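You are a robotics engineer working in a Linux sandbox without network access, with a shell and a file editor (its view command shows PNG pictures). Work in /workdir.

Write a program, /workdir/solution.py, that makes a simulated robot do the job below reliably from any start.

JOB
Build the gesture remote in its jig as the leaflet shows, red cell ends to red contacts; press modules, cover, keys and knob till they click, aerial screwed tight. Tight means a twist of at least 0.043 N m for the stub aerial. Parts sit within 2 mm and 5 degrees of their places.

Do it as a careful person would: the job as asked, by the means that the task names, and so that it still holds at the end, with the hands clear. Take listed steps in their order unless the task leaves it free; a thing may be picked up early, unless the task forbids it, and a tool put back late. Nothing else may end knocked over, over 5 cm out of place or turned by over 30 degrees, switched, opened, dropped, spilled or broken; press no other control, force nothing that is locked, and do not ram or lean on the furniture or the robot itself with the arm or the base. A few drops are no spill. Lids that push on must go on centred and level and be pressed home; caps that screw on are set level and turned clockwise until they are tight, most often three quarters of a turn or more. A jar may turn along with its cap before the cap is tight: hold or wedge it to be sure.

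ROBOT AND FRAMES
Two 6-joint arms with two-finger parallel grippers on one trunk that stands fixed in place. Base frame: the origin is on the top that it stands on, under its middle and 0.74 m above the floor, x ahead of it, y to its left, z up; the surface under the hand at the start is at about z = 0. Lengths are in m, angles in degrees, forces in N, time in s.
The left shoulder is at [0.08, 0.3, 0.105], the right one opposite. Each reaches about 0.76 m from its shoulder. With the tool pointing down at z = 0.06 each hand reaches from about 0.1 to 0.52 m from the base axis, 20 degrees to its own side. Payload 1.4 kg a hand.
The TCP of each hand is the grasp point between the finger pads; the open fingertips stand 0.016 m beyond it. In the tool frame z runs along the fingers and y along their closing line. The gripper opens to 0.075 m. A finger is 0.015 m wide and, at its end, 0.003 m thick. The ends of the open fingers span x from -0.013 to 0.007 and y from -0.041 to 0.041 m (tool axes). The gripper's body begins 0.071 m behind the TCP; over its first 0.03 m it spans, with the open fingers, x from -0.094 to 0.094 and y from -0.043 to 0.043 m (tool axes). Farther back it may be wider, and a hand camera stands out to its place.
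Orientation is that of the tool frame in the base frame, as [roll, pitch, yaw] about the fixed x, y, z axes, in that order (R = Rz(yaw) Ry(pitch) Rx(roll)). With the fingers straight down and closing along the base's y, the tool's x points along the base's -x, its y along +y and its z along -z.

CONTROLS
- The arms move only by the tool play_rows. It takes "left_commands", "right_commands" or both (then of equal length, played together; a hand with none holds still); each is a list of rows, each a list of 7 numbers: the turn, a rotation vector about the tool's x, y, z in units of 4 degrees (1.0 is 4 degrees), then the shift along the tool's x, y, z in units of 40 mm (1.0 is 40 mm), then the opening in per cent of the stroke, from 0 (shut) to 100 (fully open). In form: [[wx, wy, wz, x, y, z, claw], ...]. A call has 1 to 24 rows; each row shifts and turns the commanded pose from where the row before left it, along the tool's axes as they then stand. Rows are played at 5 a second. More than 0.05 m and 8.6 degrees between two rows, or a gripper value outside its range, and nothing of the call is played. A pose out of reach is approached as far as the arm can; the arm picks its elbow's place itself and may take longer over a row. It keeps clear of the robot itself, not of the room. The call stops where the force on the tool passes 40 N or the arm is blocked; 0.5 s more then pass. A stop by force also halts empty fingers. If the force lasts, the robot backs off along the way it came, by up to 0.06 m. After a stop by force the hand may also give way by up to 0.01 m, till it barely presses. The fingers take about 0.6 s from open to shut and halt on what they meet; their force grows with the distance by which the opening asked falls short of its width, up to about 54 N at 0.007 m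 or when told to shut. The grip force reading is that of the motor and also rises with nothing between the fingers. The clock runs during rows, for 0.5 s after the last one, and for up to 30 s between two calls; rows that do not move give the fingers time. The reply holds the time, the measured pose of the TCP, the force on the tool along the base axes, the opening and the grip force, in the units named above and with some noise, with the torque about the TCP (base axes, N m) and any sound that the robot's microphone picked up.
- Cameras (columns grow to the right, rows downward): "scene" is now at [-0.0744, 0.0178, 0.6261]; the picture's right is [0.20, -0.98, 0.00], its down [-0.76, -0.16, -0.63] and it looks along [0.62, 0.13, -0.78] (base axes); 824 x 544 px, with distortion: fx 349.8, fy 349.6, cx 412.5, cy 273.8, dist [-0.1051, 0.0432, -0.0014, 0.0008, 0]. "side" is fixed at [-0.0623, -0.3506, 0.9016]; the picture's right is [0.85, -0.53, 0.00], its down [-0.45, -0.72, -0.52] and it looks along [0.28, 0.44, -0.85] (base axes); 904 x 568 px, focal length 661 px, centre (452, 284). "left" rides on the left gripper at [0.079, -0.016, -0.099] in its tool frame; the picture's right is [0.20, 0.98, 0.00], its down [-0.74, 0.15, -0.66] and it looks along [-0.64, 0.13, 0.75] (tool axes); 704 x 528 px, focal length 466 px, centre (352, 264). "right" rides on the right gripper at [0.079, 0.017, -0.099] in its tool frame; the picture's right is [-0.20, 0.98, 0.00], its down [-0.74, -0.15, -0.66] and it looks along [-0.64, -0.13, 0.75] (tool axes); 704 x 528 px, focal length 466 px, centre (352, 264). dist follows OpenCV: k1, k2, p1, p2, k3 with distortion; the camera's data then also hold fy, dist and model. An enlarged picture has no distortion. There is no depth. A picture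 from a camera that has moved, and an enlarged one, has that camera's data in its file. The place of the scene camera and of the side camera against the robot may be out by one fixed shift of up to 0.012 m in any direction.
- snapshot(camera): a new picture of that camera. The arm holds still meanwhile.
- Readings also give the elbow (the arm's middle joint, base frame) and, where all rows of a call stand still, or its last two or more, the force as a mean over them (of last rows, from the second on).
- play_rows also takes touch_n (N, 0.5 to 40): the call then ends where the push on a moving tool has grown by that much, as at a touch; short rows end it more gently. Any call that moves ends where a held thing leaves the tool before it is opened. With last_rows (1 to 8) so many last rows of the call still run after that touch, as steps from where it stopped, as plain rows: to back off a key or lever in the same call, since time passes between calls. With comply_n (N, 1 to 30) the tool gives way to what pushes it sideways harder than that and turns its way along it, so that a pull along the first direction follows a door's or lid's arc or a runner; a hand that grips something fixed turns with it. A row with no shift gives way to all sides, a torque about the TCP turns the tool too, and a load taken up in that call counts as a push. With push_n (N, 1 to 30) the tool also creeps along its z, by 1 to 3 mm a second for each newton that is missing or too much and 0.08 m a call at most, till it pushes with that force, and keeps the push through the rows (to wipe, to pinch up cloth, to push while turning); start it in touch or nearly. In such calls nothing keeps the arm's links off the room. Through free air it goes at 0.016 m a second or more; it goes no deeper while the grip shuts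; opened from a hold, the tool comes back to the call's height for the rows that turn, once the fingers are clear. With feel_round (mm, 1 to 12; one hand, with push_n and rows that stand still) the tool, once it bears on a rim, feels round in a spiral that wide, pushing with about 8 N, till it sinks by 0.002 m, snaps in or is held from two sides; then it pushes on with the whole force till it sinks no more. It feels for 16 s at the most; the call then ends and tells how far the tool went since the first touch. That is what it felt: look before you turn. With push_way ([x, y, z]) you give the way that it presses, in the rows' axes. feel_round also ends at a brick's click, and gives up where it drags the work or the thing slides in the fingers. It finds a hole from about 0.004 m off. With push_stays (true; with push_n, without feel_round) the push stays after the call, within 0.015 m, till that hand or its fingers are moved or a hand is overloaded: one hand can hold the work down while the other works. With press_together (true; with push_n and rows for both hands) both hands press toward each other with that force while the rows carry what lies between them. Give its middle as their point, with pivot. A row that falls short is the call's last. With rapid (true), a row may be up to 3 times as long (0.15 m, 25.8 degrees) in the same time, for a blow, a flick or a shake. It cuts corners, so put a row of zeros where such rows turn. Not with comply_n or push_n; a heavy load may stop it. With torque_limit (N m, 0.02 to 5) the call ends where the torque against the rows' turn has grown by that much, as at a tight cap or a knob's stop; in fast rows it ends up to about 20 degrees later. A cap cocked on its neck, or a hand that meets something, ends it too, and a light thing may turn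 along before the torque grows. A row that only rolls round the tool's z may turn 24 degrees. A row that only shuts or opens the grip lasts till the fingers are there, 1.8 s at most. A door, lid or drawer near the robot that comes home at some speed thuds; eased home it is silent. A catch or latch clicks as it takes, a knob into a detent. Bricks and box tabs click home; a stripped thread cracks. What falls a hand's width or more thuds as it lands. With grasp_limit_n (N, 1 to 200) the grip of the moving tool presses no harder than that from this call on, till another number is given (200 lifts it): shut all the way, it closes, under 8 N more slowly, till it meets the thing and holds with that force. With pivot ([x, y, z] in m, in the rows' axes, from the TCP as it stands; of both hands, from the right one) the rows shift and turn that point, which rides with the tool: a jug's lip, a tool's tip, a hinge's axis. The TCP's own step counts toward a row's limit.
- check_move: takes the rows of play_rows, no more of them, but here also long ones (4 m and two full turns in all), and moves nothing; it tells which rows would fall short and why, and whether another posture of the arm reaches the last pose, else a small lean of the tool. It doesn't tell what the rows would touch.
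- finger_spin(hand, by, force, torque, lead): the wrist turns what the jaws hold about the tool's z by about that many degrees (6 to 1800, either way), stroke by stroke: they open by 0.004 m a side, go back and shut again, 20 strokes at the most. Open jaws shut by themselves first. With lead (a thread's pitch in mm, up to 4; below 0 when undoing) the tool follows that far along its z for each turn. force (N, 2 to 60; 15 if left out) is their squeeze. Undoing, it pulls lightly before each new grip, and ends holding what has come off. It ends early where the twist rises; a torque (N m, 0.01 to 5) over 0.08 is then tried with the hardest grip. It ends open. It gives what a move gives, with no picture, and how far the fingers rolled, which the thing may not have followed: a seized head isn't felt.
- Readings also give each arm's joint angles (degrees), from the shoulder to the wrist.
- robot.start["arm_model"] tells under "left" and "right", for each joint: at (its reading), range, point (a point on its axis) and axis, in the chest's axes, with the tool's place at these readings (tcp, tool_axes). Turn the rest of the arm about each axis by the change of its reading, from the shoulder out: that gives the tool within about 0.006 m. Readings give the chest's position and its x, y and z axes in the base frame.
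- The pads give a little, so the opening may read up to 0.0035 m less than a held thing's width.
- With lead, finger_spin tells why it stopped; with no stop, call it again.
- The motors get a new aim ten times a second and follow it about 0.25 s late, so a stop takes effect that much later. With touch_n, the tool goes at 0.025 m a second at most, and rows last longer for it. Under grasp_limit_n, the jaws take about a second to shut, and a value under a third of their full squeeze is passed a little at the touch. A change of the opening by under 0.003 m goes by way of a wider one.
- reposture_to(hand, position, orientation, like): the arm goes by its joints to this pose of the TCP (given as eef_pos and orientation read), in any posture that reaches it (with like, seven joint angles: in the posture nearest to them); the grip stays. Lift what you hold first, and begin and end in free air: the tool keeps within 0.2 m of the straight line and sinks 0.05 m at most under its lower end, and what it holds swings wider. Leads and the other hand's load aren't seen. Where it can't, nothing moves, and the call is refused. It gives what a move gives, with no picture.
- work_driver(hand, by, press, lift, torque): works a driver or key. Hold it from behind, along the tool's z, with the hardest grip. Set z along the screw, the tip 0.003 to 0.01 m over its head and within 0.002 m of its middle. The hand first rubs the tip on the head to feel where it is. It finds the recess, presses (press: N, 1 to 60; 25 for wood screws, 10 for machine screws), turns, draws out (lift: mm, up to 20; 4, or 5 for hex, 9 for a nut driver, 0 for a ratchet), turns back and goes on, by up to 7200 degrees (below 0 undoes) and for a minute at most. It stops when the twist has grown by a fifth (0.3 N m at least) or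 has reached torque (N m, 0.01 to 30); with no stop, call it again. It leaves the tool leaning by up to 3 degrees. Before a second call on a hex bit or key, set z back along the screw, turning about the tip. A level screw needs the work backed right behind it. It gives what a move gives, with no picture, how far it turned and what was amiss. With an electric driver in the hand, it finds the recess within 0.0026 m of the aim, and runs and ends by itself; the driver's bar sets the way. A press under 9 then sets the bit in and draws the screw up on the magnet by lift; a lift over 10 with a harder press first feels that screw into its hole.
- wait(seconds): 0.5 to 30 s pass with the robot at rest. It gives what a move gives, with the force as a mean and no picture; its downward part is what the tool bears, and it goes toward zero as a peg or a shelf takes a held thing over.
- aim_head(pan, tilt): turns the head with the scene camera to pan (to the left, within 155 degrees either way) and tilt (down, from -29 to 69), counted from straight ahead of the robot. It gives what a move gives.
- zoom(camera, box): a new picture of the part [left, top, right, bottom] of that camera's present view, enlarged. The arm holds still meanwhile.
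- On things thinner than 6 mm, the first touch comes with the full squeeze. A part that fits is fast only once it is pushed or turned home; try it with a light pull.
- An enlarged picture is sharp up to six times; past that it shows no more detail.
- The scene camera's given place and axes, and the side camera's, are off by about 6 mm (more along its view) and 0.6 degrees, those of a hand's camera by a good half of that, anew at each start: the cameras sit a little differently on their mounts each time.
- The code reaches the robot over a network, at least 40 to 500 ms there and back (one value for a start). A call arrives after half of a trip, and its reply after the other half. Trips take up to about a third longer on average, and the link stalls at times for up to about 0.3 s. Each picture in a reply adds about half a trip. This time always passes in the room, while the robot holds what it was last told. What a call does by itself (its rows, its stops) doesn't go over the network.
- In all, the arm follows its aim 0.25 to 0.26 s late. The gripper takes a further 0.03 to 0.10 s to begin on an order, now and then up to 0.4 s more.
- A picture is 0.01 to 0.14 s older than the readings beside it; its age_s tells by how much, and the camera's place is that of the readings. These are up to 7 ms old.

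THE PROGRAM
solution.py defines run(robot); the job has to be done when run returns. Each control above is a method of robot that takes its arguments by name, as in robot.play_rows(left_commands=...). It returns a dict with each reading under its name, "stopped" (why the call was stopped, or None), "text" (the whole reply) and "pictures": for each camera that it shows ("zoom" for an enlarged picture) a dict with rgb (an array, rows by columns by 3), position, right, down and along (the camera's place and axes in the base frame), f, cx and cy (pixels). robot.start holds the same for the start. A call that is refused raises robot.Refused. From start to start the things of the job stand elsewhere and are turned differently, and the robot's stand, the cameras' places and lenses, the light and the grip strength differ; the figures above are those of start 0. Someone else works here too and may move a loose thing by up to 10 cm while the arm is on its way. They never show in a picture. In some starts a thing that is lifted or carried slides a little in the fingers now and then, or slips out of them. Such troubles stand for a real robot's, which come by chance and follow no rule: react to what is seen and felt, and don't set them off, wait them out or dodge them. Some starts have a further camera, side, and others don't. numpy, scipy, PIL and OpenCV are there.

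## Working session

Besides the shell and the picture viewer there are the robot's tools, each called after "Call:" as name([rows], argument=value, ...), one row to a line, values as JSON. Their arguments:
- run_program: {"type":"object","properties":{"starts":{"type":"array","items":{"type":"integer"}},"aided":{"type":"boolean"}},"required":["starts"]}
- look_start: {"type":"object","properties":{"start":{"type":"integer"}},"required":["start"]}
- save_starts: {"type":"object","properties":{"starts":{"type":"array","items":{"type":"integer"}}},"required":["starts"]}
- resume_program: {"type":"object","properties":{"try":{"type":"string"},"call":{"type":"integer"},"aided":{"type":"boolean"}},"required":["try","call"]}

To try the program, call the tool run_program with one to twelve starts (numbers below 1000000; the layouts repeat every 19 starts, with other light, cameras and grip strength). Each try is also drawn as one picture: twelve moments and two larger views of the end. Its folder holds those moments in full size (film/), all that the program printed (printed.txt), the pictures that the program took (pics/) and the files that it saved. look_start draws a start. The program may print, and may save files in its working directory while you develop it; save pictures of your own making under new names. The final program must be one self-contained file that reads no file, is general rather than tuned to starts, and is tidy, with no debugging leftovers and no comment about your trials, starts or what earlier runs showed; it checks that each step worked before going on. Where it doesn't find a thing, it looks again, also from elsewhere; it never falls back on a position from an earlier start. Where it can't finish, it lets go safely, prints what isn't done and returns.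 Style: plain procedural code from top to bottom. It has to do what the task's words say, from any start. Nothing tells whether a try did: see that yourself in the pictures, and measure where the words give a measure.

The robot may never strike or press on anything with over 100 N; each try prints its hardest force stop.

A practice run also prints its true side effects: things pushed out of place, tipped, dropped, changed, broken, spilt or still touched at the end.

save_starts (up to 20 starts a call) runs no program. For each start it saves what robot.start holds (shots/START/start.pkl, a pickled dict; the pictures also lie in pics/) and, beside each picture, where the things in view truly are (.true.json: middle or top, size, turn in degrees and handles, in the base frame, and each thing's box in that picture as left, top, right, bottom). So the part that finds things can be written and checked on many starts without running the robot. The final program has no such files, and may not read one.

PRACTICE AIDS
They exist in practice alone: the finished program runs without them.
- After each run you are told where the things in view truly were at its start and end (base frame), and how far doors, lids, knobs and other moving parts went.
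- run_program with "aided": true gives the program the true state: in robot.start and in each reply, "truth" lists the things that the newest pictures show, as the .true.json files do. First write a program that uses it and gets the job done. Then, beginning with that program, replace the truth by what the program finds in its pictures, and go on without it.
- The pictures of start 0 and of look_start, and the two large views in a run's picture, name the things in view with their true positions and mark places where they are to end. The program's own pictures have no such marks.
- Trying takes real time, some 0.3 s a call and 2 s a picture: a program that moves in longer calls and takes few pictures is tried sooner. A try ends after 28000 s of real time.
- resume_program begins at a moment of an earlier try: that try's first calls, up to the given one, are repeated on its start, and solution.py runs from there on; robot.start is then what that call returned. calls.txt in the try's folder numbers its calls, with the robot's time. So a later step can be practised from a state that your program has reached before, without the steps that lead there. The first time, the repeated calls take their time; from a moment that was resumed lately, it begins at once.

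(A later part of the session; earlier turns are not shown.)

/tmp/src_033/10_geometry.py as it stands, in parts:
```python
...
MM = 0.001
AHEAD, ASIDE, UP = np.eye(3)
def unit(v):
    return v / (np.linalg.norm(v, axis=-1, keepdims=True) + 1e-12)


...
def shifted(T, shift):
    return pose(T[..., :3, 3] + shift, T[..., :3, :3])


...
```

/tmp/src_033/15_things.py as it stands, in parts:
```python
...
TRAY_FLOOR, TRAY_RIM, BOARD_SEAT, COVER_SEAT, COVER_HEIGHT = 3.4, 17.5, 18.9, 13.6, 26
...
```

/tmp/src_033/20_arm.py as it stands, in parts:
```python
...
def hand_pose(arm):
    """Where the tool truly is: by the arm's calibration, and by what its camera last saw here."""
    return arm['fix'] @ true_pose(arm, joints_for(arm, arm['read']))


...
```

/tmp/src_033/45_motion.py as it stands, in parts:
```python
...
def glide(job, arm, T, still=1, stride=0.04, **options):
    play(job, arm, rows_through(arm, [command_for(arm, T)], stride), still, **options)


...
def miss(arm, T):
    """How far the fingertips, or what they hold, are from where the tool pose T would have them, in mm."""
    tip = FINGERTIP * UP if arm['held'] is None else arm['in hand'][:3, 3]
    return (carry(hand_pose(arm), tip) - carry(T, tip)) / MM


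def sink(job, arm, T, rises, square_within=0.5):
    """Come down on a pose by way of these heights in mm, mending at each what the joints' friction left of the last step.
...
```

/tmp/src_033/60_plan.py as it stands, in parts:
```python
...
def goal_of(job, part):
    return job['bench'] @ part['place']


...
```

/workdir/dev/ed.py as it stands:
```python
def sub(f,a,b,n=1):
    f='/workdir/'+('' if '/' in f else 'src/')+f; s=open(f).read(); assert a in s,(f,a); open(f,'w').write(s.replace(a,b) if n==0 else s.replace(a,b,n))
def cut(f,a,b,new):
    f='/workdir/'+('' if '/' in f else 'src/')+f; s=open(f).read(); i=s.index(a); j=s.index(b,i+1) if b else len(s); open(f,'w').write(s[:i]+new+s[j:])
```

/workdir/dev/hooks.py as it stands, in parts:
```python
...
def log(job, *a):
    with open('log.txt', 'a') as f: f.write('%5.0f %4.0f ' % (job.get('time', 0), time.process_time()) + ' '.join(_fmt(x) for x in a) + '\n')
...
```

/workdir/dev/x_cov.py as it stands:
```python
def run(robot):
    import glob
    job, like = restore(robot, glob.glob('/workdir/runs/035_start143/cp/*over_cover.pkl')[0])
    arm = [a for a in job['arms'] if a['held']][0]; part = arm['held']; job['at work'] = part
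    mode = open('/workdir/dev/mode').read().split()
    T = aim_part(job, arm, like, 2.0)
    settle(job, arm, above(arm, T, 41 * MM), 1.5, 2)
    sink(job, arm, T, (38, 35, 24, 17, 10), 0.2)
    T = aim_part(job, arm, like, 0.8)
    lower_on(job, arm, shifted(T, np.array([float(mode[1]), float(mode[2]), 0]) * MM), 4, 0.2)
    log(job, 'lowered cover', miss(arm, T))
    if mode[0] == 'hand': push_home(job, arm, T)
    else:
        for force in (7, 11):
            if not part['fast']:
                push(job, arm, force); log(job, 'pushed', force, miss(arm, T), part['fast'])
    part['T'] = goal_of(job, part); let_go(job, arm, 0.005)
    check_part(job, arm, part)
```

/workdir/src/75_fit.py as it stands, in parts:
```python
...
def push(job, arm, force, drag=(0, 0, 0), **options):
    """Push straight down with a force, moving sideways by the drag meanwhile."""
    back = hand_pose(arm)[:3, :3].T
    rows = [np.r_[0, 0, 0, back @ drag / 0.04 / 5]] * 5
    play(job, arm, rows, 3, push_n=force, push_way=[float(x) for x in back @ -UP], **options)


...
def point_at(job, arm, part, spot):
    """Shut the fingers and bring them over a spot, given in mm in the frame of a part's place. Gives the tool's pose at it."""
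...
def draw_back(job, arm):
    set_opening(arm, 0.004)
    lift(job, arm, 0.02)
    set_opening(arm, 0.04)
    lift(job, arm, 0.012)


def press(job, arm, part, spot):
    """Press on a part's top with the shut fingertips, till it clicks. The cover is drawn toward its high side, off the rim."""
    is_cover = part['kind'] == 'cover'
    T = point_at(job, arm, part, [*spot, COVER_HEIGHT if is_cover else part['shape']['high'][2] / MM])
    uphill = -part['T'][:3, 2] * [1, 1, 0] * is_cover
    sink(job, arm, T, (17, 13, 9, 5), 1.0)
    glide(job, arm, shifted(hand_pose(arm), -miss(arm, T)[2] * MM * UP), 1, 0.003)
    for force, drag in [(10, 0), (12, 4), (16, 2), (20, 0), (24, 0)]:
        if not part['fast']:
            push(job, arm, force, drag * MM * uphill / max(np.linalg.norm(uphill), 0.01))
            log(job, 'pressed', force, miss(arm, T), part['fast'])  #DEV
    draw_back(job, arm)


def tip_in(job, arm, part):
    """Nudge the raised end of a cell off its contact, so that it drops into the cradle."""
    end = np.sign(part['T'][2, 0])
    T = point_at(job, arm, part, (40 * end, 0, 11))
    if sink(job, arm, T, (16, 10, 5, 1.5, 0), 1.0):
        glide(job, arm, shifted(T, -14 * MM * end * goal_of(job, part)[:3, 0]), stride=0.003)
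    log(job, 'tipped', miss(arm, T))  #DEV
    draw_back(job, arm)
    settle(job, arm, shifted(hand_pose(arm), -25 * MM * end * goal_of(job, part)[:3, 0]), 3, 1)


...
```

Call:
resume_program(try="035_start143", call=544)

```text
start 143: the program ran to its end; ended at 1085 s after 53 calls; force stops 0; side effects: none; picture: runs/038_start143/film.png
truly, at the start (base frame, m): red-tipped cell middle [0.28, -0.213, 0.025], turned 131.0 degrees; red-tipped cell middle [0.287, 0.189, 0.025], turned 126.0 degrees; red-tipped cell middle [0.113, 0.306, 0.007], turned -105.0 degrees; main board middle [0.44, 0.175, 0.043], turned -90.0 degrees; tilt module middle [0.142, -0.062, 0.006], turned -25.0 degrees; screen module middle [0.177, -0.173, 0.009], turned 148.0 degrees; radio module middle [0.5, 0.006, 0.025], turned 148.0 degrees; buzzer middle [0.319, 0.282, 0.025], turned 118.0 degrees; remote cover middle [0.433, -0.294, 0.036], turned 7.0 degrees; blue key cap middle [0.215, -0.018, 0.024], turned -26.0 degrees; purple key cap middle [0.348, -0.429, 0.006], turned 78.0 degrees; yellow key cap middle [0.211, -0.362, 0.024], turned 82.0 degrees; green key cap middle [0.346, -0.173, 0.024], turned 113.0 degrees; red key cap middle [0.218, -0.12, 0.024], turned 124.0 degrees; white key cap middle [0.217, -0.268, 0.024], turned -47.0 degrees; speed knob middle [0.165, 0.209, 0.008], turned 134.0 degrees
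truly, at the end (base frame, m): main board middle [0.35, -0.04, 0.052], turned -90.0 degrees; screen module middle [0.378, -0.04, 0.046], turned 90.0 degrees; remote cover middle [0.35, -0.04, 0.049], turned -90.0 degrees; blue key cap middle [0.215, -0.018, 0.024], turned -25.0 degrees; purple key cap middle [0.348, -0.429, 0.006], turned 78.0 degrees; green key cap middle [0.346, -0.173, 0.024], turned 113.0 degrees; red key cap middle [0.218, -0.12, 0.024], turned 124.0 degrees; white key cap middle [0.217, -0.268, 0.024], turned -46.0 degrees; speed knob middle [0.165, 0.209, 0.008], turned 134.0 degrees; stub aerial middle [0.275, 0.255, 0.059], turned -92.0 degrees; remote case middle [0.35, -0.04, 0.031], turned -90.0 degrees; green project board middle [0.365, -0.04, 0.014], turned -90.0 degrees; remote leaflet middle [0.642, -0.03, 0.133], turned -90.0 degrees
```

```bash
cd /workdir; ./lg 38 143 400 | grep -v 'locate\|remote\|checkpoint\|head\|sink' | cut -c1-260 | tail -30
```

```text
 1002    1 in hand cover 0.74 [1.2 0.4 0.8 -0.1 -0.2 0.7] w 59.30 []
 1002    1 aimed 2.01 0.72
 1012    2 in hand cover 0.73 [-0.0 -0.0 -0.0 -0.0 0.0 -0.0] w 59.30 []
 1012    2 aimed 1.98 0.70
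 1016    2 over cover [0.4 -0.2 6.4]
 1018    2 lowered cover [-1.4 -0.0 3.5]
 1020    2 pushed 7 [-1.1 0.1 3.3] False
 1023    2 pushed 11 [-1.1 -0.3 2.3] False
 1026    2 placed cover [81.0 111.7 111.9] 0.75 [-0.8 -0.3 3.7 -0.2 -1.1 -0.4] off 2.11
 1042    2 pressed 10 [0.2 0.6 3.5] False
 1044    2 pressed 12 [1.0 -0.0 2.6] False
 1047    2 pressed 16 [1.4 0.0 2.2] False
 1049    2 pressed 20 [1.6 -0.1 2.0] False
 1051    2 pressed 24 [0.9 -0.2 1.3] False
 1056    3 placed cover [103.4 115.0 115.2] 0.79 [0.5 -1.3 2.3 -0.2 0.7 -0.2] off 2.67
 1071    3 pressed 10 [-0.2 -1.6 2.0] False
 1073    3 pressed 12 [-1.8 -0.3 2.0] False
 1076    3 pressed 16 [-2.7 -0.2 1.1] False
 1078    3 pressed 20 [-2.8 -0.3 0.4] False
 1080    3 pressed 24 [-3.4 -1.0 -3.1] False
 1082    3   reply 594  {'heard': 'snap'} F [0.1 -0.7 -0.6] [-4.6 -5.4 -1.7]
 1084    3 placed cover [116.2 109.8 110.2] 0.76 [0.1 -0.1 -0.6 -0.0 -0.0 -0.1] off 0.45
 1084    3 DONE cover fast True off 0.45
```

```bash
cd /workdir && python - <<'E'
import sys; sys.path.insert(0,'dev')
from ed import *
f='src/75_fit.py'
cut(f,'def press(','def tip_in','''def press(job, arm, part, spot):
    """Press on a part's top with the shut fingertips, till it clicks.

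    A cover that rides on the tray's rim is also drawn toward its place and toward its high side, which frees it.
    """
    is_cover = part['kind'] == 'cover'
    T = point_at(job, arm, part, [*spot, COVER_HEIGHT if is_cover else part['shape']['high'][2] / MM])
    way = unit((goal_of(job, part)[:3, 3] - part['T'][:3, 3] - 0.06 * part['T'][:3, 2]) * [1, 1, 0])
    sink(job, arm, T, (17, 13, 9, 5), 1.0)
    glide(job, arm, shifted(hand_pose(arm), -miss(arm, T)[2] * MM * UP), 1, 0.003)
    for force, drag in [(10, 0)] + [(6, 4)] * is_cover + [(15, 0), (20, 0), (24, 0)]:
        if not part['fast']:
            push(job, arm, force, drag * MM * way)
            log(job, 'pressed', force, miss(arm, T), part['fast'])  #DEV
    draw_back(job, arm)


''')
E
grep -n -A3 '^def unit' src/10_geometry.py; echo tip -1.9 -1.0 > dev/mode; python build.py dev/x_cov.py
```

```text
7:def unit(v):
8-    return v / (np.linalg.norm(v, axis=-1, keepdims=True) + 1e-12)
9-
10-
2623 lines
```

Call:
resume_program(try="035_start143", call=544)

```text
start 143: the program ran to its end; ended at 1077 s after 49 calls; force stops 0; side effects: none; picture: runs/039_start143/film.png
truly, at the start (base frame, m): red-tipped cell middle [0.28, -0.213, 0.025], turned 131.0 degrees; red-tipped cell middle [0.287, 0.189, 0.025], turned 126.0 degrees; red-tipped cell middle [0.113, 0.306, 0.007], turned -105.0 degrees; main board middle [0.44, 0.175, 0.043], turned -90.0 degrees; tilt module middle [0.142, -0.062, 0.006], turned -25.0 degrees; screen module middle [0.177, -0.173, 0.009], turned 148.0 degrees; radio module middle [0.5, 0.006, 0.025], turned 148.0 degrees; buzzer middle [0.319, 0.282, 0.025], turned 118.0 degrees; remote cover middle [0.433, -0.294, 0.036], turned 7.0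 degrees; blue key cap middle [0.215, -0.018, 0.024], turned -26.0 degrees; purple key cap middle [0.348, -0.429, 0.006], turned 78.0 degrees; yellow key cap middle [0.211, -0.362, 0.024], turned 82.0 degrees; green key cap middle [0.346, -0.173, 0.024], turned 113.0 degrees; red key cap middle [0.218, -0.12, 0.024], turned 124.0 degrees; white key cap middle [0.217, -0.268, 0.024], turned -47.0 degrees; speed knob middle [0.165, 0.209, 0.008], turned 134.0 degrees
truly, at the end (base frame, m): main board middle [0.35, -0.04, 0.052], turned -90.0 degrees; screen module middle [0.378, -0.04, 0.046], turned 90.0 degrees; remote cover middle [0.35, -0.04, 0.049], turned -90.0 degrees; blue key cap middle [0.215, -0.018, 0.024], turned -25.0 degrees; purple key cap middle [0.348, -0.429, 0.006], turned 78.0 degrees; green key cap middle [0.346, -0.173, 0.024], turned 113.0 degrees; red key cap middle [0.218, -0.12, 0.024], turned 124.0 degrees; white key cap middle [0.217, -0.268, 0.024], turned -46.0 degrees; speed knob middle [0.165, 0.209, 0.008], turned 134.0 degrees; stub aerial middle [0.275, 0.255, 0.059], turned -92.0 degrees; remote case middle [0.35, -0.04, 0.031], turned -90.0 degrees; green project board middle [0.365, -0.04, 0.014], turned -90.0 degrees; remote leaflet middle [0.642, -0.03, 0.133], turned -90.0 degrees
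```

```bash
cd /workdir; ./lg 39 143 400 | grep -v 'locate\|remote\|checkpoint\|head\|sink' | cut -c1-260 | tail -30; echo hand -1.9 -1.0 > dev/mode
```

```text
 1002    1 in hand cover 0.74 [1.2 0.4 0.8 -0.1 -0.2 0.7] w 59.30 []
 1002    1 aimed 2.01 0.72
 1012    2 in hand cover 0.70 [-0.0 -0.0 -0.0 -0.0 -0.0 -0.0] w 59.30 []
 1012    2 aimed 2.00 0.71
 1017    2 over cover [0.1 -0.0 5.9]
 1019    2 lowered cover [-2.2 -0.8 3.8]
 1022    2 pushed 7 [-2.3 -0.5 3.4] False
 1024    2 pushed 11 [-2.3 -0.7 2.5] False
 1028    2 placed cover [80.3 114.1 114.1] 0.77 [-1.2 -0.2 3.8 -0.3 -0.9 -0.2] off 1.36
 1044    2 pressed 10 [0.2 0.2 3.9] False
 1047    2 pressed 6 [1.1 -0.3 3.7] False
 1049    2 pressed 15 [1.0 -0.5 3.0] False
 1051    2 pressed 20 [0.9 -0.2 2.4] False
 1054    2 pressed 24 [0.9 0.1 1.9] False
 1058    3 placed cover [114.1 109.6 109.4] 0.71 [1.0 -0.2 0.3 -0.1 -0.1 0.1] off 1.28
 1073    3   reply 590  {'heard': 'snap'} F [-0.3 -0.1 0.9] [0.5 1.9 11.2]
 1073    3 pressed 10 [-0.3 -1.0 -1.3] True
 1076    3 placed cover [115.9 108.2 108.3] 0.75 [-0.0 0.1 -0.3 -0.0 0.1 0.2] off 0.59
 1076    3 DONE cover fast True off 0.59
```

Call:
resume_program(try="035_start143", call=544)

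```text
start 143: the program ran to its end; ended at 1105 s after 57 calls; force stops 0; side effects: none; picture: runs/040_start143/film.png
truly, at the start (base frame, m): red-tipped cell middle [0.28, -0.213, 0.025], turned 131.0 degrees; red-tipped cell middle [0.287, 0.189, 0.025], turned 126.0 degrees; red-tipped cell middle [0.113, 0.306, 0.007], turned -105.0 degrees; main board middle [0.44, 0.175, 0.043], turned -90.0 degrees; tilt module middle [0.142, -0.062, 0.006], turned -25.0 degrees; screen module middle [0.177, -0.173, 0.009], turned 148.0 degrees; radio module middle [0.5, 0.006, 0.025], turned 148.0 degrees; buzzer middle [0.319, 0.282, 0.025], turned 118.0 degrees; remote cover middle [0.433, -0.294, 0.036], turned 7.0 degrees; blue key cap middle [0.215, -0.018, 0.024], turned -26.0 degrees; purple key cap middle [0.348, -0.429, 0.006], turned 78.0 degrees; yellow key cap middle [0.211, -0.362, 0.024], turned 82.0 degrees; green key cap middle [0.346, -0.173, 0.024], turned 113.0 degrees; red key cap middle [0.218, -0.12, 0.024], turned 124.0 degrees; white key cap middle [0.217, -0.268, 0.024], turned -47.0 degrees; speed knob middle [0.165, 0.209, 0.008], turned 134.0 degrees
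truly, at the end (base frame, m): main board middle [0.35, -0.04, 0.052], turned -90.0 degrees; screen module middle [0.378, -0.04, 0.046], turned 90.0 degrees; remote cover middle [0.35, -0.04, 0.049], turned -90.0 degrees; blue key cap middle [0.215, -0.018, 0.024], turned -25.0 degrees; purple key cap middle [0.348, -0.429, 0.006], turned 78.0 degrees; green key cap middle [0.346, -0.173, 0.024], turned 113.0 degrees; red key cap middle [0.218, -0.12, 0.024], turned 124.0 degrees; white key cap middle [0.217, -0.268, 0.024], turned -46.0 degrees; speed knob middle [0.165, 0.209, 0.008], turned 134.0 degrees; stub aerial middle [0.275, 0.255, 0.059], turned -92.0 degrees; remote case middle [0.35, -0.04, 0.031], turned -90.0 degrees; green project board middle [0.365, -0.04, 0.014], turned -90.0 degrees; remote leaflet middle [0.642, -0.03, 0.133], turned -90.0 degrees
```

```bash
cd /workdir; ./lg 40 143 400 | grep -v 'locate\|remote\|checkpoint\|head\|sink' | cut -c1-260 | tail -30
```

```text
 1002    1 in hand cover 0.74 [1.2 0.4 0.8 -0.1 -0.2 0.7] w 59.30 []
 1002    1 aimed 2.02 0.72
 1012    1 in hand cover 0.70 [-0.0 -0.0 0.0 -0.0 -0.0 -0.0] w 59.30 []
 1012    1 aimed 2.00 0.71
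 1020    2 over cover [-0.1 0.1 3.6]
 1021    2 lowered cover [-2.1 -1.2 2.6]
 1024    2 pushed 7 [-1.9 -0.9 2.7] False
 1026    2 pushed 11 [-1.8 -1.1 2.2] False
 1043    2   reply 564  {'the right tool went since the first touch': [-0.0003, 0.0005, -0.0001]} F [1.2 0.0 0.9] [-2.5 -4.8 3.4]
 1043    2 pushed 16 [-2.5 0.9 2.0] False
 1046    2 placed cover [88.1 112.0 111.9] 0.75 [-0.9 0.9 3.4 -0.2 -1.0 -0.0] off 1.44
 1062    2 pressed 10 [0.2 -0.2 3.6] False
 1064    2 pressed 6 [0.8 -0.9 3.3] False
 1067    2 pressed 15 [0.5 -0.7 2.7] False
 1069    2 pressed 20 [0.5 -0.7 2.2] False
 1072    2 pressed 24 [0.8 -0.6 1.7] False
 1076    3 placed cover [79.7 101.6 102.4] 0.66 [-0.9 0.1 3.7 -0.1 -1.4 -0.1] off 2.29
 1091    3 pressed 10 [-0.8 -1.1 3.5] False
 1093    3 pressed 6 [0.2 -1.8 3.5] False
 1096    3 pressed 15 [0.4 -1.9 2.7] False
 1098    3 pressed 20 [1.1 -1.3 1.1] False
 1100    3   reply 597  {'heard': 'snap'} F [0.6 0.7 -0.3] [-1.0 -1.1 25.6]
 1100    3 pressed 24 [0.7 -1.9 -2.7] True
 1104    3 placed cover [118.4 112.2 112.6] 0.77 [0.4 -0.3 -0.6 -0.1 -0.0 0.3] off 0.58
 1104    3 DONE cover fast True off 0.58
```

```bash
cd /workdir && python - <<'E'
import sys; sys.path.insert(0,'dev')
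from ed import *
sub('src/75_fit.py',"[(6, 4)] * is_cover","[(6, 6)] * is_cover")
E
rm -rf runs/*/pics; rm -rf /tmp/src_041; cp -r src /tmp/src_041; python build.py final; python -c "import ast;ast.parse(open('solution.py').read())"; cp solution.py /tmp/final_041.py; python build.py; tail -22 solution.py | head -5
```

```text
2472 lines
unused: []
2604 lines
    pics = {k: e['picture'] for k, e in job['eyes'].items()}
    for k, e in job['eyes'].items(): e['picture'] = {**pics[k], 'rgb': np.zeros(pics[k]['rgb'].shape[:2] + (0,), np.uint8)}
    pickle.dump((job, extra, r.n), open('cp/%04d_%s.pkl' % (r.n, tag.replace(' ', '_')), 'wb')); job['robot'] = r
    for p, k in zip(job['parts'], keep): p.update(k)
    for k, e in job['eyes'].items(): e['picture'] = pics[k]
```

Call:
run_program(starts=[163,164,165,166,167,168,169,170,171,172,173,174])

```text
start 163: the program ran to its end; ended at 1258 s after 837 calls; force stops 0; side effects: none; picture: runs/041_start163/film.png
truly, at the start (base frame, m): red-tipped cell middle [0.404, 0.238, 0.007], turned -176.0 degrees; red-tipped cell middle [0.185, -0.236, 0.007], turned 75.0 degrees; red-tipped cell middle [0.239, 0.059, 0.025], turned -109.0 degrees; main board middle [0.44, -0.025, 0.043], turned -90.0 degrees; tilt module middle [0.345, -0.413, 0.024], turned 33.0 degrees; screen module middle [0.234, -0.366, 0.025], turned -131.0 degrees; radio module middle [0.292, -0.642, 0.007], turned 159.0 degrees; buzzer middle [0.146, -0.18, 0.007], turned 162.0 degrees; remote cover middle [0.44, -0.455, 0.036], turned -90.0 degrees; blue key cap middle [0.371, -0.349, 0.024], turned 89.0 degrees; purple key cap middle [0.274, -0.528, 0.024], turned 82.0 degrees; yellow key cap middle [0.332, -0.525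, 0.024], turned -117.0 degrees; green key cap middle [0.181, -0.462, 0.006], turned 179.0 degrees; red key cap middle [0.428, -0.257, 0.024], turned -96.0 degrees; white key cap middle [0.329, -0.609, 0.006], turned 11.0 degrees; speed knob middle [0.15, 0.015, 0.008], turned -156.0 degrees
truly, at the end (base frame, m): red-tipped cell middle [0.35, -0.24, 0.028], turned 90.0 degrees; red-tipped cell middle [0.322, -0.24, 0.028], turned -91.0 degrees; red-tipped cell middle [0.378, -0.241, 0.028], turned -90.0 degrees; main board middle [0.35, -0.24, 0.052], turned -91.0 degrees; tilt module middle [0.381, -0.196, 0.045], turned 90.0 degrees; screen module middle [0.378, -0.241, 0.046], turned 89.0 degrees; radio module middle [0.379, -0.284, 0.045], turned -91.0 degrees; remote cover middle [0.35, -0.24, 0.049], turned -90.0 degrees; blue key cap middle [0.346, -0.232, 0.064], turned -164.0 degrees; purple key cap middle [0.346, -0.262, 0.064], turned 80.0 degrees; yellow key cap middle [0.345, -0.292, 0.064], turned 152.0 degrees; green key cap middle [0.317, -0.232, 0.064], turned -77.0 degrees; red key cap middle [0.317, -0.262, 0.064], turned 155.0 degrees; white key cap middle [0.316, -0.292, 0.064], turned -129.0 degrees; speed knob middle [0.331, -0.18, 0.066], turned -157.0 degrees; stub aerial middle [0.383, -0.31, 0.098], turned 121.0 degrees
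Trying again: the fingers did not get round the green key.
Trying again: the fingers did not get round the green key.
The remote is built.

start 164: the program ran to its end; ended at 1309 s after 928 calls; force stops 0; side effects: none; picture: runs/041_start164/film.png
truly, at the start (base frame, m): red-tipped cell middle [0.142, 0.117, 0.007], turned -93.0 degrees; red-tipped cell middle [0.219, -0.025, 0.025], turned -116.0 degrees; red-tipped cell middle [0.449, -0.108, 0.025], turned -64.0 degrees; main board middle [0.44, 0.175, 0.043], turned -90.0 degrees; tilt module middle [0.278, -0.202, 0.024], turned 96.0 degrees; screen module middle [0.19, -0.23, 0.009], turned -88.0 degrees; radio module middle [0.266, 0.002, 0.025], turned -137.0 degrees; buzzer middle [0.502, -0.012, 0.025], turned -84.0 degrees; remote cover middle [0.44, -0.255, 0.036], turned -90.0 degrees; blue key cap middle [0.351, -0.187, 0.024], turned -48.0 degrees; purple key cap middle [0.295, -0.248, 0.024], turned -52.0 degrees; yellow key cap middle [0.244, -0.388, 0.008], turned 1.0 degrees; green key cap middle [0.178, -0.11, 0.006], turned 128.0 degrees; red key cap middle [0.287, -0.387, 0.008], turned -179.0 degrees; white key cap middle [0.289, -0.42, 0.006], turned -70.0 degrees; speed knob middle [0.179, 0.231, 0.008], turned -157.0 degrees
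truly, at the end (base frame, m): red-tipped cell middle [0.322, -0.04, 0.028], turned -90.0 degrees; red-tipped cell middle [0.35, -0.04, 0.028], turned 90.0 degrees; red-tipped cell middle [0.378, -0.04, 0.028], turned -90.0 degrees; main board middle [0.35, -0.04, 0.052], turned -90.0 degrees; tilt module middle [0.381, 0.005, 0.045], turned 91.0 degrees; screen module middle [0.378, -0.04, 0.046], turned 89.0 degrees; radio module middle [0.38, -0.083, 0.045], turned -90.0 degrees; buzzer middle [0.331, -0.007, 0.046], turned 180.0 degrees; remote cover middle [0.35, -0.04, 0.049], turned -91.0 degrees; blue key cap middle [0.346, -0.032, 0.064], turned -138.0 degrees; purple key cap middle [0.346, -0.062, 0.064], turned -55.0 degrees; yellow key cap middle [0.346, -0.092, 0.064], turned -165.0 degrees; green key cap middle [0.317, -0.032, 0.064], turned -20.0 degrees; red key cap middle [0.317, -0.062, 0.064], turned 13.0 degrees; white key cap middle [0.317, -0.092, 0.064], turned 137.0 degrees; speed knob middle [0.331, 0.02, 0.066], turned 95.0 degrees
The remote is built.

start 165: the program ran to its end; ended at 1278 s after 850 calls; force stops 0; side effects: none; picture: runs/041_start165/film.png
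truly, at the start (base frame, m): red-tipped cell middle [0.21, 0.077, 0.025], turned 170.0 degrees; red-tipped cell middle [0.232, -0.059, 0.025], turned -1.0 degrees; red-tipped cell middle [0.149, -0.104, 0.007], turned 163.0 degrees; main board middle [0.44, 0.175, 0.043], turned -90.0 degrees; tilt module middle [0.338, -0.266, 0.024], turned -94.0 degrees; screen module middle [0.343, -0.371, 0.025], turned -152.0 degrees; radio module middle [0.158, -0.169, 0.007], turned 64.0 degrees; buzzer middle [0.439, -0.11, 0.025], turned 2.0 degrees; remote cover middle [0.44, -0.255, 0.036], turned -90.0 degrees; blue key cap middle [0.32, -0.43, 0.006], turned 90.0 degrees; purple key cap middle [0.248, -0.088, 0.024], turned -94.0 degrees; yellow key cap middle [0.149, -0.068, 0.006], turned 81.0 degrees; green key cap middle [0.202, -0.414, 0.006], turned -83.0 degrees; red key cap middle [0.168, -0.384, 0.006], turned -41.0 degrees; white key cap middle [0.26, -0.387, 0.008], turned -175.0 degrees; speed knob middle [0.229, 0.106, 0.026], turned -49.0 degrees
truly, at the end (base frame, m): red-tipped cell middle [0.378, -0.04, 0.028], turned -90.0 degrees; red-tipped cell middle [0.35, -0.04, 0.028], turned 90.0 degrees; red-tipped cell middle [0.322, -0.039, 0.028], turned -90.0 degrees; main board middle [0.35, -0.04, 0.052], turned -91.0 degrees; tilt module middle [0.381, 0.005, 0.045], turned -89.0 degrees; screen module middle [0.378, -0.04, 0.046], turned -91.0 degrees; radio module middle [0.379, -0.083, 0.045], turned 89.0 degrees; buzzer middle [0.33, -0.007, 0.046], turned 90.0 degrees; remote cover middle [0.35, -0.04, 0.049], turned -90.0 degrees; blue key cap middle [0.346, -0.032, 0.064], turned 89.0 degrees; purple key cap middle [0.346, -0.062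, 0.064], turned -92.0 degrees; yellow key cap middle [0.345, -0.092, 0.064], turned 7.0 degrees; green key cap middle [0.317, -0.031, 0.064], turned 79.0 degrees; red key cap middle [0.317, -0.061, 0.064], turned -133.0 degrees; white key cap middle [0.316, -0.091, 0.064], turned 132.0 degrees; speed knob middle [0.331, 0.02, 0.066], turned -93.0 degrees
Trying again: the fingers did not get round the radio module.
Trying again: the white key was cornered.
The remote is built.

start 166: the program ran to its end; ended at 1369 s after 947 calls; force stops 0; side effects: none; picture: runs/041_start166/film.png
truly, at the start (base frame, m): red-tipped cell middle [0.194, 0.13, 0.019], turned -16.0 degrees; red-tipped cell middle [0.38, -0.168, 0.025], turned -54.0 degrees; red-tipped cell middle [0.328, 0.318, 0.017], turned -98.0 degrees; main board middle [0.44, 0.175, 0.043], turned -90.0 degrees; tilt module middle [0.188, -0.051, 0.006], turned 171.0 degrees; screen module middle [0.149, -0.172, 0.007], turned -95.0 degrees; radio module middle [0.238, -0.058, 0.025], turned 10.0 degrees; buzzer middle [0.38, 0.284, 0.025], turned 111.0 degrees; remote cover middle [0.416, -0.373, 0.036], turned 32.0 degrees; blue key cap middle [0.278, -0.236, 0.024], turned 119.0 degrees; purple key cap middle [0.176, 0.016, 0.006], turned 25.0 degrees; yellow key cap middle [0.14, -0.08, 0.006], turned 120.0 degrees; green key cap middle [0.218, -0.009, 0.024], turned 128.0 degrees; red key cap middle [0.328, -0.239, 0.024], turned 119.0 degrees; white key cap middle [0.191, -0.363, 0.006], turned 162.0 degrees; speed knob middle [0.156, 0.185, 0.008], turned 16.0 degrees
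truly, at the end (base frame, m): red-tipped cell middle [0.322, -0.04, 0.028], turned -90.0 degrees; red-tipped cell middle [0.378, -0.04, 0.028], turned -90.0 degrees; red-tipped cell middle [0.35, -0.04, 0.028], turned 90.0 degrees; main board middle [0.35, -0.04, 0.052], turned -90.0 degrees; tilt module middle [0.381, 0.005, 0.045], turned 91.0 degrees; screen module middle [0.378, -0.04, 0.046], turned -91.0 degrees; radio module middle [0.38, -0.083, 0.045], turned 90.0 degrees; buzzer middle [0.331, -0.007, 0.046], turned 90.0 degrees; remote cover middle [0.35, -0.04, 0.049], turned -90.0 degrees; blue key cap middle [0.346, -0.032, 0.064], turned 28.0 degrees; purple key cap middle [0.346, -0.062, 0.064], turned 24.0 degrees; yellow key cap middle [0.346, -0.092, 0.064], turned -155.0 degrees; green key cap middle [0.317, -0.031, 0.064], turned 11.0 degrees; red key cap middle [0.317, -0.061, 0.064], turned 125.0 degrees; white key cap middle [0.317, -0.091, 0.064], turned 85.0 degrees; speed knob middle [0.331, 0.02, 0.066], turned -150.0 degrees
Trying again: the tilt module is not where it was.
The remote is built.

start 167: the program ran to its end; ended at 1363 s after 969 calls; force stops 0; side effects: none; picture: runs/041_start167/film.png
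truly, at the start (base frame, m): red-tipped cell middle [0.167, -0.171, 0.007], turned 153.0 degrees; red-tipped cell middle [0.353, 0.335, 0.025], turned -7.0 degrees; red-tipped cell middle [0.212, 0.043, 0.025], turned 103.0 degrees; main board middle [0.44, 0.225, 0.043], turned -90.0 degrees; tilt module middle [0.267, 0.033, 0.024], turned 1.0 degrees; screen module middle [0.252, -0.048, 0.025], turned -65.0 degrees; radio module middle [0.211, 0.108, 0.025], turned -6.0 degrees; buzzer middle [0.148, -0.038, 0.007], turned -157.0 degrees; remote cover middle [0.418, -0.229, 0.036], turned -4.0 degrees; blue key cap middle [0.513, -0.139, 0.024], turned -57.0 degrees; purple key cap middle [0.445, 0.016, 0.024], turned 159.0 degrees; yellow key cap middle [0.357, -0.132, 0.024], turned -15.0 degrees; green key cap middle [0.298, -0.347, 0.006], turned -172.0 degrees; red key cap middle [0.243, -0.3, 0.024], turned -113.0 degrees; white key cap middle [0.148, -0.09, 0.006], turned 118.0 degrees; speed knob middle [0.225, 0.374, 0.008], turned -162.0 degrees
truly, at the end (base frame, m): red-tipped cell middle [0.322, 0.01, 0.028], turned -90.0 degrees; red-tipped cell middle [0.378, 0.01, 0.028], turned -90.0 degrees; red-tipped cell middle [0.35, 0.01, 0.028], turned 90.0 degrees; main board middle [0.35, 0.01, 0.052], turned -91.0 degrees; tilt module middle [0.381, 0.055, 0.045], turned -91.0 degrees; screen module middle [0.378, 0.01, 0.046], turned -91.0 degrees; radio module middle [0.38, -0.033, 0.045], turned 89.0 degrees; buzzer middle [0.33, 0.044, 0.046], turned -91.0 degrees; remote cover middle [0.35, 0.01, 0.049], turned -90.0 degrees; blue key cap middle [0.346, 0.018, 0.064], turned -148.0 degrees; purple key cap middle [0.346, -0.012, 0.064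], turned 173.0 degrees; yellow key cap middle [0.345, -0.042, 0.064], turned -86.0 degrees; green key cap middle [0.317, 0.019, 0.064], turned 53.0 degrees; red key cap middle [0.317, -0.011, 0.064], turned -137.0 degrees; white key cap middle [0.316, -0.041, 0.064], turned 114.0 degrees; speed knob middle [0.331, 0.071, 0.066], turned -133.0 degrees
The remote is built.

start 168: the program ran to its end; ended at 1216 s after 835 calls; force stops 0; side effects: none; picture: runs/041_start168/film.png
truly, at the start (base frame, m): red-tipped cell middle [0.454, -0.094, 0.025], turned 136.0 degrees; red-tipped cell middle [0.207, 0.126, 0.025], turned -23.0 degrees; red-tipped cell middle [0.141, 0.003, 0.007], turned -178.0 degrees; main board middle [0.44, 0.175, 0.043], turned -90.0 degrees; tilt module middle [0.369, 0.096, 0.024], turned -157.0 degrees; screen module middle [0.187, -0.288, 0.012], turned 43.0 degrees; radio module middle [0.439, 0.008, 0.025], turned 99.0 degrees; buzzer middle [0.359, 0.18, 0.025], turned 130.0 degrees; remote cover middle [0.44, -0.313, 0.036], turned -99.0 degrees; blue key cap middle [0.332, -0.239, 0.024], turned 127.0 degrees; purple key cap middle [0.219, 0.017, 0.024], turned -148.0 degrees; yellow key cap middle [0.336, -0.34, 0.024], turned 45.0 degrees; green key cap middle [0.266, -0.35, 0.024], turned -90.0 degrees; red key cap middle [0.222, -0.42, 0.008], turned -17.0 degrees; white key cap middle [0.153, -0.212, 0.006], turned -18.0 degrees; speed knob middle [0.284, 0.323, 0.008], turned 61.0 degrees
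truly, at the end (base frame, m): red-tipped cell middle [0.322, -0.04, 0.028], turned -90.0 degrees; red-tipped cell middle [0.35, -0.04, 0.028], turned 90.0 degrees; main board middle [0.35, -0.039, 0.052], turned -91.0 degrees; tilt module middle [0.38, 0.005, 0.045], turned 87.0 degrees; screen module middle [0.378, -0.04, 0.046], turned 89.0 degrees; radio module middle [0.38, -0.083, 0.045], turned 90.0 degrees; buzzer middle [0.33, -0.006, 0.046], turned 90.0 degrees; remote cover middle [0.35, -0.04, 0.049], turned -90.0 degrees; blue key cap middle [0.346, -0.031, 0.064], turned 40.0 degrees; purple key cap middle [0.346, -0.061, 0.064], turned -149.0 degrees; yellow key cap middle [0.345, -0.091, 0.064], turned 140.0 degrees; green key cap middle [0.317, -0.031, 0.064], turned -81.0 degrees; red key cap middle [0.317, -0.061, 0.064], turned 142.0 degrees; white key cap middle [0.316, -0.091, 0.064], turned -94.0 degrees; speed knob middle [0.331, 0.021, 0.066], turned -150.0 degrees; stub aerial middle [0.383, -0.109, 0.098], turned -18.0 degrees
Trying again: the screen module was cornered.
The remote is built.

start 169: the program ran to its end; ended at 1317 s after 808 calls; force stops 0; side effects: none; picture: runs/041_start169/film.png
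truly, at the start (base frame, m): red-tipped cell middle [0.512, 0.194, 0.025], turned 83.0 degrees; red-tipped cell middle [0.442, -0.037, 0.025], turned -76.0 degrees; red-tipped cell middle [0.498, -0.001, 0.025], turned -168.0 degrees; main board middle [0.44, 0.175, 0.043], turned -90.0 degrees; tilt module middle [0.303, -0.164, 0.024], turned 28.0 degrees; screen module middle [0.358, 0.086, 0.025], turned 80.0 degrees; radio module middle [0.191, -0.398, 0.007], turned 66.0 degrees; buzzer middle [0.362, 0.316, 0.007], turned 80.0 degrees; remote cover middle [0.463, -0.233, 0.036], turned 93.0 degrees; blue key cap middle [0.332, -0.271, 0.024], turned -14.0 degrees; purple key cap middle [0.233, -0.003, 0.024], turned -47.0 degrees; yellow key cap middle [0.213, -0.096, 0.024], turned -116.0 degrees; green key cap middle [0.16, -0.128, 0.006], turned -118.0 degrees; red key cap middle [0.33, -0.376, 0.024], turned -73.0 degrees; white key cap middle [0.18, -0.304, 0.006], turned 36.0 degrees; speed knob middle [0.145, -0.015, 0.008], turned -144.0 degrees
truly, at the end (base frame, m): red-tipped cell middle [0.322, -0.039, 0.028], turned -90.0 degrees; red-tipped cell middle [0.378, -0.04, 0.028], turned -90.0 degrees; red-tipped cell middle [0.35, -0.04, 0.028], turned 90.0 degrees; main board middle [0.35, -0.039, 0.052], turned -90.0 degrees; tilt module middle [0.381, 0.005, 0.045], turned 91.0 degrees; screen module middle [0.378, -0.04, 0.046], turned 90.0 degrees; radio module middle [0.38, -0.083, 0.045], turned 90.0 degrees; buzzer middle [0.33, -0.006, 0.046], turned 90.0 degrees; remote cover middle [0.35, -0.04, 0.049], turned -90.0 degrees; blue key cap middle [0.346, -0.031, 0.064], turned -107.0 degrees; purple key cap middle [0.346, -0.061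, 0.064], turned -45.0 degrees; yellow key cap middle [0.346, -0.091, 0.064], turned 170.0 degrees; green key cap middle [0.317, -0.031, 0.064], turned 43.0 degrees; red key cap middle [0.317, -0.061, 0.064], turned -5.0 degrees; white key cap middle [0.317, -0.091, 0.064], turned 170.0 degrees; speed knob middle [0.331, 0.021, 0.066], turned -159.0 degrees
Trying again: the buzzer lies awkwardly in the fingers.
The remote is built.

start 170: the program ran to its end; ended at 1442 s after 924 calls; force stops 0; side effects: none; picture: runs/041_start170/film.png
truly, at the start (base frame, m): red-tipped cell middle [0.166, 0.062, 0.007], turned -166.0 degrees; red-tipped cell middle [0.484, 0.065, 0.025], turned -91.0 degrees; red-tipped cell middle [0.225, 0.36, 0.025], turned -74.0 degrees; main board middle [0.44, 0.275, 0.043], turned -90.0 degrees; tilt module middle [0.231, 0.123, 0.024], turned -28.0 degrees; screen module middle [0.173, -0.124, 0.007], turned 154.0 degrees; radio module middle [0.245, -0.251, 0.025], turned 117.0 degrees; buzzer middle [0.458, -0.016, 0.025], turned -48.0 degrees; remote cover middle [0.426, -0.212, 0.036], turned -120.0 degrees; blue key cap middle [0.285, -0.046, 0.024], turned -180.0 degrees; purple key cap middle [0.302, -0.338, 0.006], turned 151.0 degrees; yellow key cap middle [0.367, -0.064, 0.024], turned -12.0 degrees; green key cap middle [0.191, -0.17, 0.008], turned -111.0 degrees; red key cap middle [0.268, -0.33, 0.006], turned -167.0 degrees; white key cap middle [0.161, 0.101, 0.006], turned 150.0 degrees; speed knob middle [0.325, 0.376, 0.026], turned -90.0 degrees
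truly, at the end (base frame, m): red-tipped cell middle [0.35, 0.06, 0.028], turned 90.0 degrees; red-tipped cell middle [0.322, 0.06, 0.028], turned -90.0 degrees; red-tipped cell middle [0.379, 0.06, 0.028], turned -90.0 degrees; main board middle [0.351, 0.061, 0.052], turned -90.0 degrees; tilt module middle [0.381, 0.106, 0.045], turned -92.0 degrees; screen module middle [0.379, 0.061, 0.046], turned 90.0 degrees; buzzer middle [0.331, 0.094, 0.046], turned -90.0 degrees; remote cover middle [0.351, 0.061, 0.049], turned -90.0 degrees; blue key cap middle [0.347, 0.069, 0.064], turned -101.0 degrees; purple key cap middle [0.347, 0.039, 0.064], turned -96.0 degrees; yellow key cap middle [0.347, 0.009, 0.064], turned -89.0 degrees; green key cap middle [0.318, 0.069, 0.064], turned -170.0 degrees; red key cap middle [0.318, 0.039, 0.064], turned 98.0 degrees; white key cap middle [0.318, 0.009, 0.064], turned -62.0 degrees; speed knob middle [0.331, 0.121, 0.066], turned 179.0 degrees; stub aerial middle [0.385, -0.008, 0.098], turned 0.0 degrees
Trying again: the blue key is not where it was.
Trying again: the fingers did not get round the green key.
The remote is built.

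start 171: the program ran to its end; ended at 1510 s after 954 calls; force stops 0; side effects: none; picture: runs/041_start171/film.png
truly, at the start (base frame, m): red-tipped cell middle [0.148, 0.19, 0.007], turned 166.0 degrees; red-tipped cell middle [0.273, 0.256, 0.025], turned 97.0 degrees; red-tipped cell middle [0.213, 0.564, 0.007], turned -173.0 degrees; main board middle [0.44, 0.375, 0.043], turned -90.0 degrees; tilt module middle [0.229, -0.246, 0.006], turned -22.0 degrees; screen module middle [0.483, 0.044, 0.025], turned 98.0 degrees; radio module middle [0.19, -0.113, 0.007], turned 111.0 degrees; buzzer middle [0.348, 0.417, 0.025], turned 110.0 degrees; remote cover middle [0.403, -0.147, 0.036], turned 0.0 degrees; blue key cap middle [0.161, -0.164, 0.006], turned -3.0 degrees; purple key cap middle [0.213, 0.234, 0.024], turned -155.0 degrees; yellow key cap middle [0.211, -0.159, 0.024], turned 48.0 degrees; green key cap middle [0.145, 0.004, 0.006], turned -137.0 degrees; red key cap middle [0.262, 0.047, 0.024], turned -23.0 degrees; white key cap middle [0.156, 0.121, 0.006], turned 164.0 degrees; speed knob middle [0.171, 0.235, 0.008], turned 62.0 degrees
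truly, at the end (base frame, m): red-tipped cell middle [0.379, 0.16, 0.028], turned -90.0 degrees; red-tipped cell middle [0.351, 0.16, 0.028], turned 90.0 degrees; red-tipped cell middle [0.323, 0.16, 0.028], turned -90.0 degrees; main board middle [0.351, 0.16, 0.052], turned -90.0 degrees; tilt module middle [0.381, 0.205, 0.045], turned -91.0 degrees; screen module middle [0.379, 0.16, 0.046], turned 89.0 degrees; radio module middle [0.381, 0.117, 0.046], turned -90.0 degrees; buzzer middle [0.331, 0.193, 0.046], turned 90.0 degrees; remote cover middle [0.351, 0.16, 0.049], turned -90.0 degrees; blue key cap middle [0.347, 0.168, 0.064], turned -31.0 degrees; purple key cap middle [0.347, 0.138, 0.064], turned -157.0 degrees; yellow key cap middle [0.347, 0.108, 0.064], turned -77.0 degrees; green key cap middle [0.318, 0.168, 0.064], turned -141.0 degrees; red key cap middle [0.318, 0.138, 0.064], turned -82.0 degrees; white key cap middle [0.318, 0.108, 0.064], turned 164.0 degrees; speed knob middle [0.331, 0.22, 0.066], turned -30.0 degrees
Trying again: the cell is not where it was.
Trying again: the fingers did not get round the radio module.
Trying again: the aerial is not where it was.
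The remote is built.

start 172: the program ran to its end; ended at 1698 s after 960 calls; force stops 0; side effects: none; picture: runs/041_start172/film.png
truly, at the start (base frame, m): red-tipped cell middle [0.26, 0.418, 0.017], turned 109.0 degrees; red-tipped cell middle [0.154, -0.087, 0.007], turned -113.0 degrees; red-tipped cell middle [0.318, 0.38, 0.025], turned 87.0 degrees; main board middle [0.44, 0.275, 0.043], turned -90.0 degrees; tilt module middle [0.383, -0.279, 0.024], turned 122.0 degrees; screen module middle [0.349, -0.213, 0.025], turned 124.0 degrees; radio module middle [0.479, 0.004, 0.025], turned -172.0 degrees; buzzer middle [0.229, 0.323, 0.025], turned -4.0 degrees; remote cover middle [0.44, -0.155, 0.036], turned -90.0 degrees; blue key cap middle [0.175, -0.184, 0.006], turned -20.0 degrees; purple key cap middle [0.345, -0.11, 0.024], turned 95.0 degrees; yellow key cap middle [0.174, -0.083, 0.008], turned 174.0 degrees; green key cap middle [0.311, -0.126, 0.024], turned -85.0 degrees; red key cap middle [0.215, -0.314, 0.006], turned 6.0 degrees; white key cap middle [0.163, -0.261, 0.006], turned 83.0 degrees; speed knob middle [0.338, 0.222, 0.026], turned -70.0 degrees
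truly, at the end (base frame, m): red-tipped cell middle [0.378, 0.06, 0.028], turned -90.0 degrees; red-tipped cell middle [0.322, 0.061, 0.028], turned -90.0 degrees; main board middle [0.35, 0.061, 0.052], turned -90.0 degrees; tilt module middle [0.38, 0.106, 0.045], turned 88.0 degrees; screen module middle [0.378, 0.061, 0.046], turned -90.0 degrees; radio module middle [0.38, 0.018, 0.045], turned 90.0 degrees; remote cover middle [0.35, 0.06, 0.049], turned -90.0 degrees; blue key cap middle [0.346, 0.069, 0.064], turned -18.0 degrees; purple key cap middle [0.346, 0.039, 0.064], turned 98.0 degrees; yellow key cap middle [0.346, 0.009, 0.064], turned 102.0 degrees; green key cap middle [0.317, 0.069, 0.064], turned 62.0 degrees; red key cap middle [0.317, 0.039, 0.064], turned -87.0 degrees; white key cap middle [0.317, 0.009, 0.064], turned -97.0 degrees; speed knob middle [0.33, 0.121, 0.066], turned -161.0 degrees; stub aerial middle [0.384, -0.008, 0.098], turned -145.0 degrees; yellow duster middle [0.138, -0.672, 0.026], its own corners [[0.203, -0.739, 0.014], [0.099, -0.753, 0.009], [0.035, -0.614, 0.024], [0.228, -0.645, 0.019]], 29% lying open
Trying again: the buzzer lies awkwardly in the fingers.
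The remote is built.

start 173: the program ran to its end; ended at 1660 s after 963 calls; force stops 0; side effects: none; picture: runs/041_start173/film.png
truly, at the start (base frame, m): red-tipped cell middle [0.268, 0.392, 0.007], turned 56.0 degrees; red-tipped cell middle [0.145, -0.095, 0.007], turned -40.0 degrees; red-tipped cell middle [0.221, 0.062, 0.025], turned -23.0 degrees; main board middle [0.44, 0.225, 0.043], turned -90.0 degrees; tilt module middle [0.444, 0.067, 0.024], turned 38.0 degrees; screen module middle [0.334, -0.279, 0.025], turned -19.0 degrees; radio module middle [0.273, -0.365, 0.007], turned 86.0 degrees; buzzer middle [0.452, 0.126, 0.025], turned 87.0 degrees; remote cover middle [0.458, -0.241, 0.036], turned 98.0 degrees; blue key cap middle [0.496, -0.037, 0.024], turned 69.0 degrees; purple key cap middle [0.345, -0.377, 0.006], turned -144.0 degrees; yellow key cap middle [0.374, -0.099, 0.024], turned 125.0 degrees; green key cap middle [0.234, -0.186, 0.024], turned -158.0 degrees; red key cap middle [0.358, -0.182, 0.024], turned 149.0 degrees; white key cap middle [0.159, -0.143, 0.006], turned 19.0 degrees; speed knob middle [0.347, 0.372, 0.008], turned 171.0 degrees
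truly, at the end (base frame, m): red-tipped cell middle [0.322, 0.01, 0.028], turned -90.0 degrees; red-tipped cell middle [0.35, 0.01, 0.028], turned 90.0 degrees; red-tipped cell middle [0.378, 0.01, 0.028], turned -90.0 degrees; main board middle [0.35, 0.011, 0.052], turned -90.0 degrees; tilt module middle [0.381, 0.055, 0.045], turned -92.0 degrees; screen module middle [0.378, 0.01, 0.046], turned 89.0 degrees; radio module middle [0.38, -0.033, 0.045], turned -90.0 degrees; buzzer middle [0.331, 0.044, 0.046], turned -92.0 degrees; remote cover middle [0.35, 0.01, 0.049], turned -90.0 degrees; blue key cap middle [0.346, 0.019, 0.064], turned -15.0 degrees; purple key cap middle [0.346, -0.011, 0.064], turned -143.0 degrees; yellow key cap middle [0.346, -0.041, 0.064], turned -64.0 degrees; green key cap middle [0.317, 0.019, 0.064], turned 77.0 degrees; red key cap middle [0.317, -0.011, 0.064], turned -87.0 degrees; white key cap middle [0.317, -0.041, 0.064], turned 21.0 degrees; speed knob middle [0.331, 0.071, 0.066], turned 22.0 degrees
The remote is built.

start 174: the program ran to its end; ended at 1342 s after 879 calls; force stops 0; side effects: none; picture: runs/041_start174/film.png
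truly, at the start (base frame, m): red-tipped cell middle [0.101, 0.109, 0.007], turned -17.0 degrees; red-tipped cell middle [0.146, 0.047, 0.021], turned 8.0 degrees; red-tipped cell middle [0.17, 0.137, 0.025], turned -160.0 degrees; main board middle [0.39, 0.275, 0.043], turned -90.0 degrees; tilt module middle [0.4, -0.03, 0.024], turned -174.0 degrees; screen module middle [0.205, 0.05, 0.025], turned -89.0 degrees; radio module middle [0.136, -0.13, 0.009], turned -53.0 degrees; remote cover middle [0.358, -0.22, 0.036], turned 86.0 degrees; blue key cap middle [0.188, -0.038, 0.024], turned 0.0 degrees; purple key cap middle [0.386, 0.05, 0.024], turned 79.0 degrees; yellow key cap middle [0.155, -0.303, 0.006], turned 137.0 degrees; green key cap middle [0.138, -0.087, 0.008], turned -66.0 degrees; red key cap middle [0.193, -0.313, 0.006], turned 171.0 degrees; white key cap middle [0.09, -0.094, 0.006], turned 35.0 degrees; speed knob middle [0.188, 0.382, 0.026], turned -47.0 degrees; stub aerial middle [0.225, 0.355, 0.059], turned -90.0 degrees
truly, at the end (base frame, m): red-tipped cell middle [0.272, 0.06, 0.028], turned -91.0 degrees; red-tipped cell middle [0.3, 0.06, 0.028], turned 89.0 degrees; red-tipped cell middle [0.328, 0.06, 0.028], turned -90.0 degrees; main board middle [0.3, 0.06, 0.052], turned -91.0 degrees; tilt module middle [0.331, 0.105, 0.045], turned 89.0 degrees; screen module middle [0.328, 0.06, 0.046], turned -91.0 degrees; radio module middle [0.33, 0.017, 0.045], turned 90.0 degrees; remote cover middle [0.3, 0.06, 0.049], turned -91.0 degrees; blue key cap middle [0.296, 0.068, 0.064], turned -47.0 degrees; purple key cap middle [0.296, 0.038, 0.064], turned 79.0 degrees; yellow key cap middle [0.296, 0.008, 0.064], turned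 120.0 degrees; green key cap middle [0.267, 0.068, 0.064], turned -59.0 degrees; red key cap middle [0.267, 0.038, 0.064], turned 18.0 degrees; white key cap middle [0.267, 0.008, 0.064], turned -116.0 degrees; speed knob middle [0.281, 0.12, 0.066], turned 133.0 degrees; stub aerial middle [0.333, -0.009, 0.098], turned 6.0 degrees
Trying again: the buzzer lies awkwardly in the fingers.
The remote is built.
```

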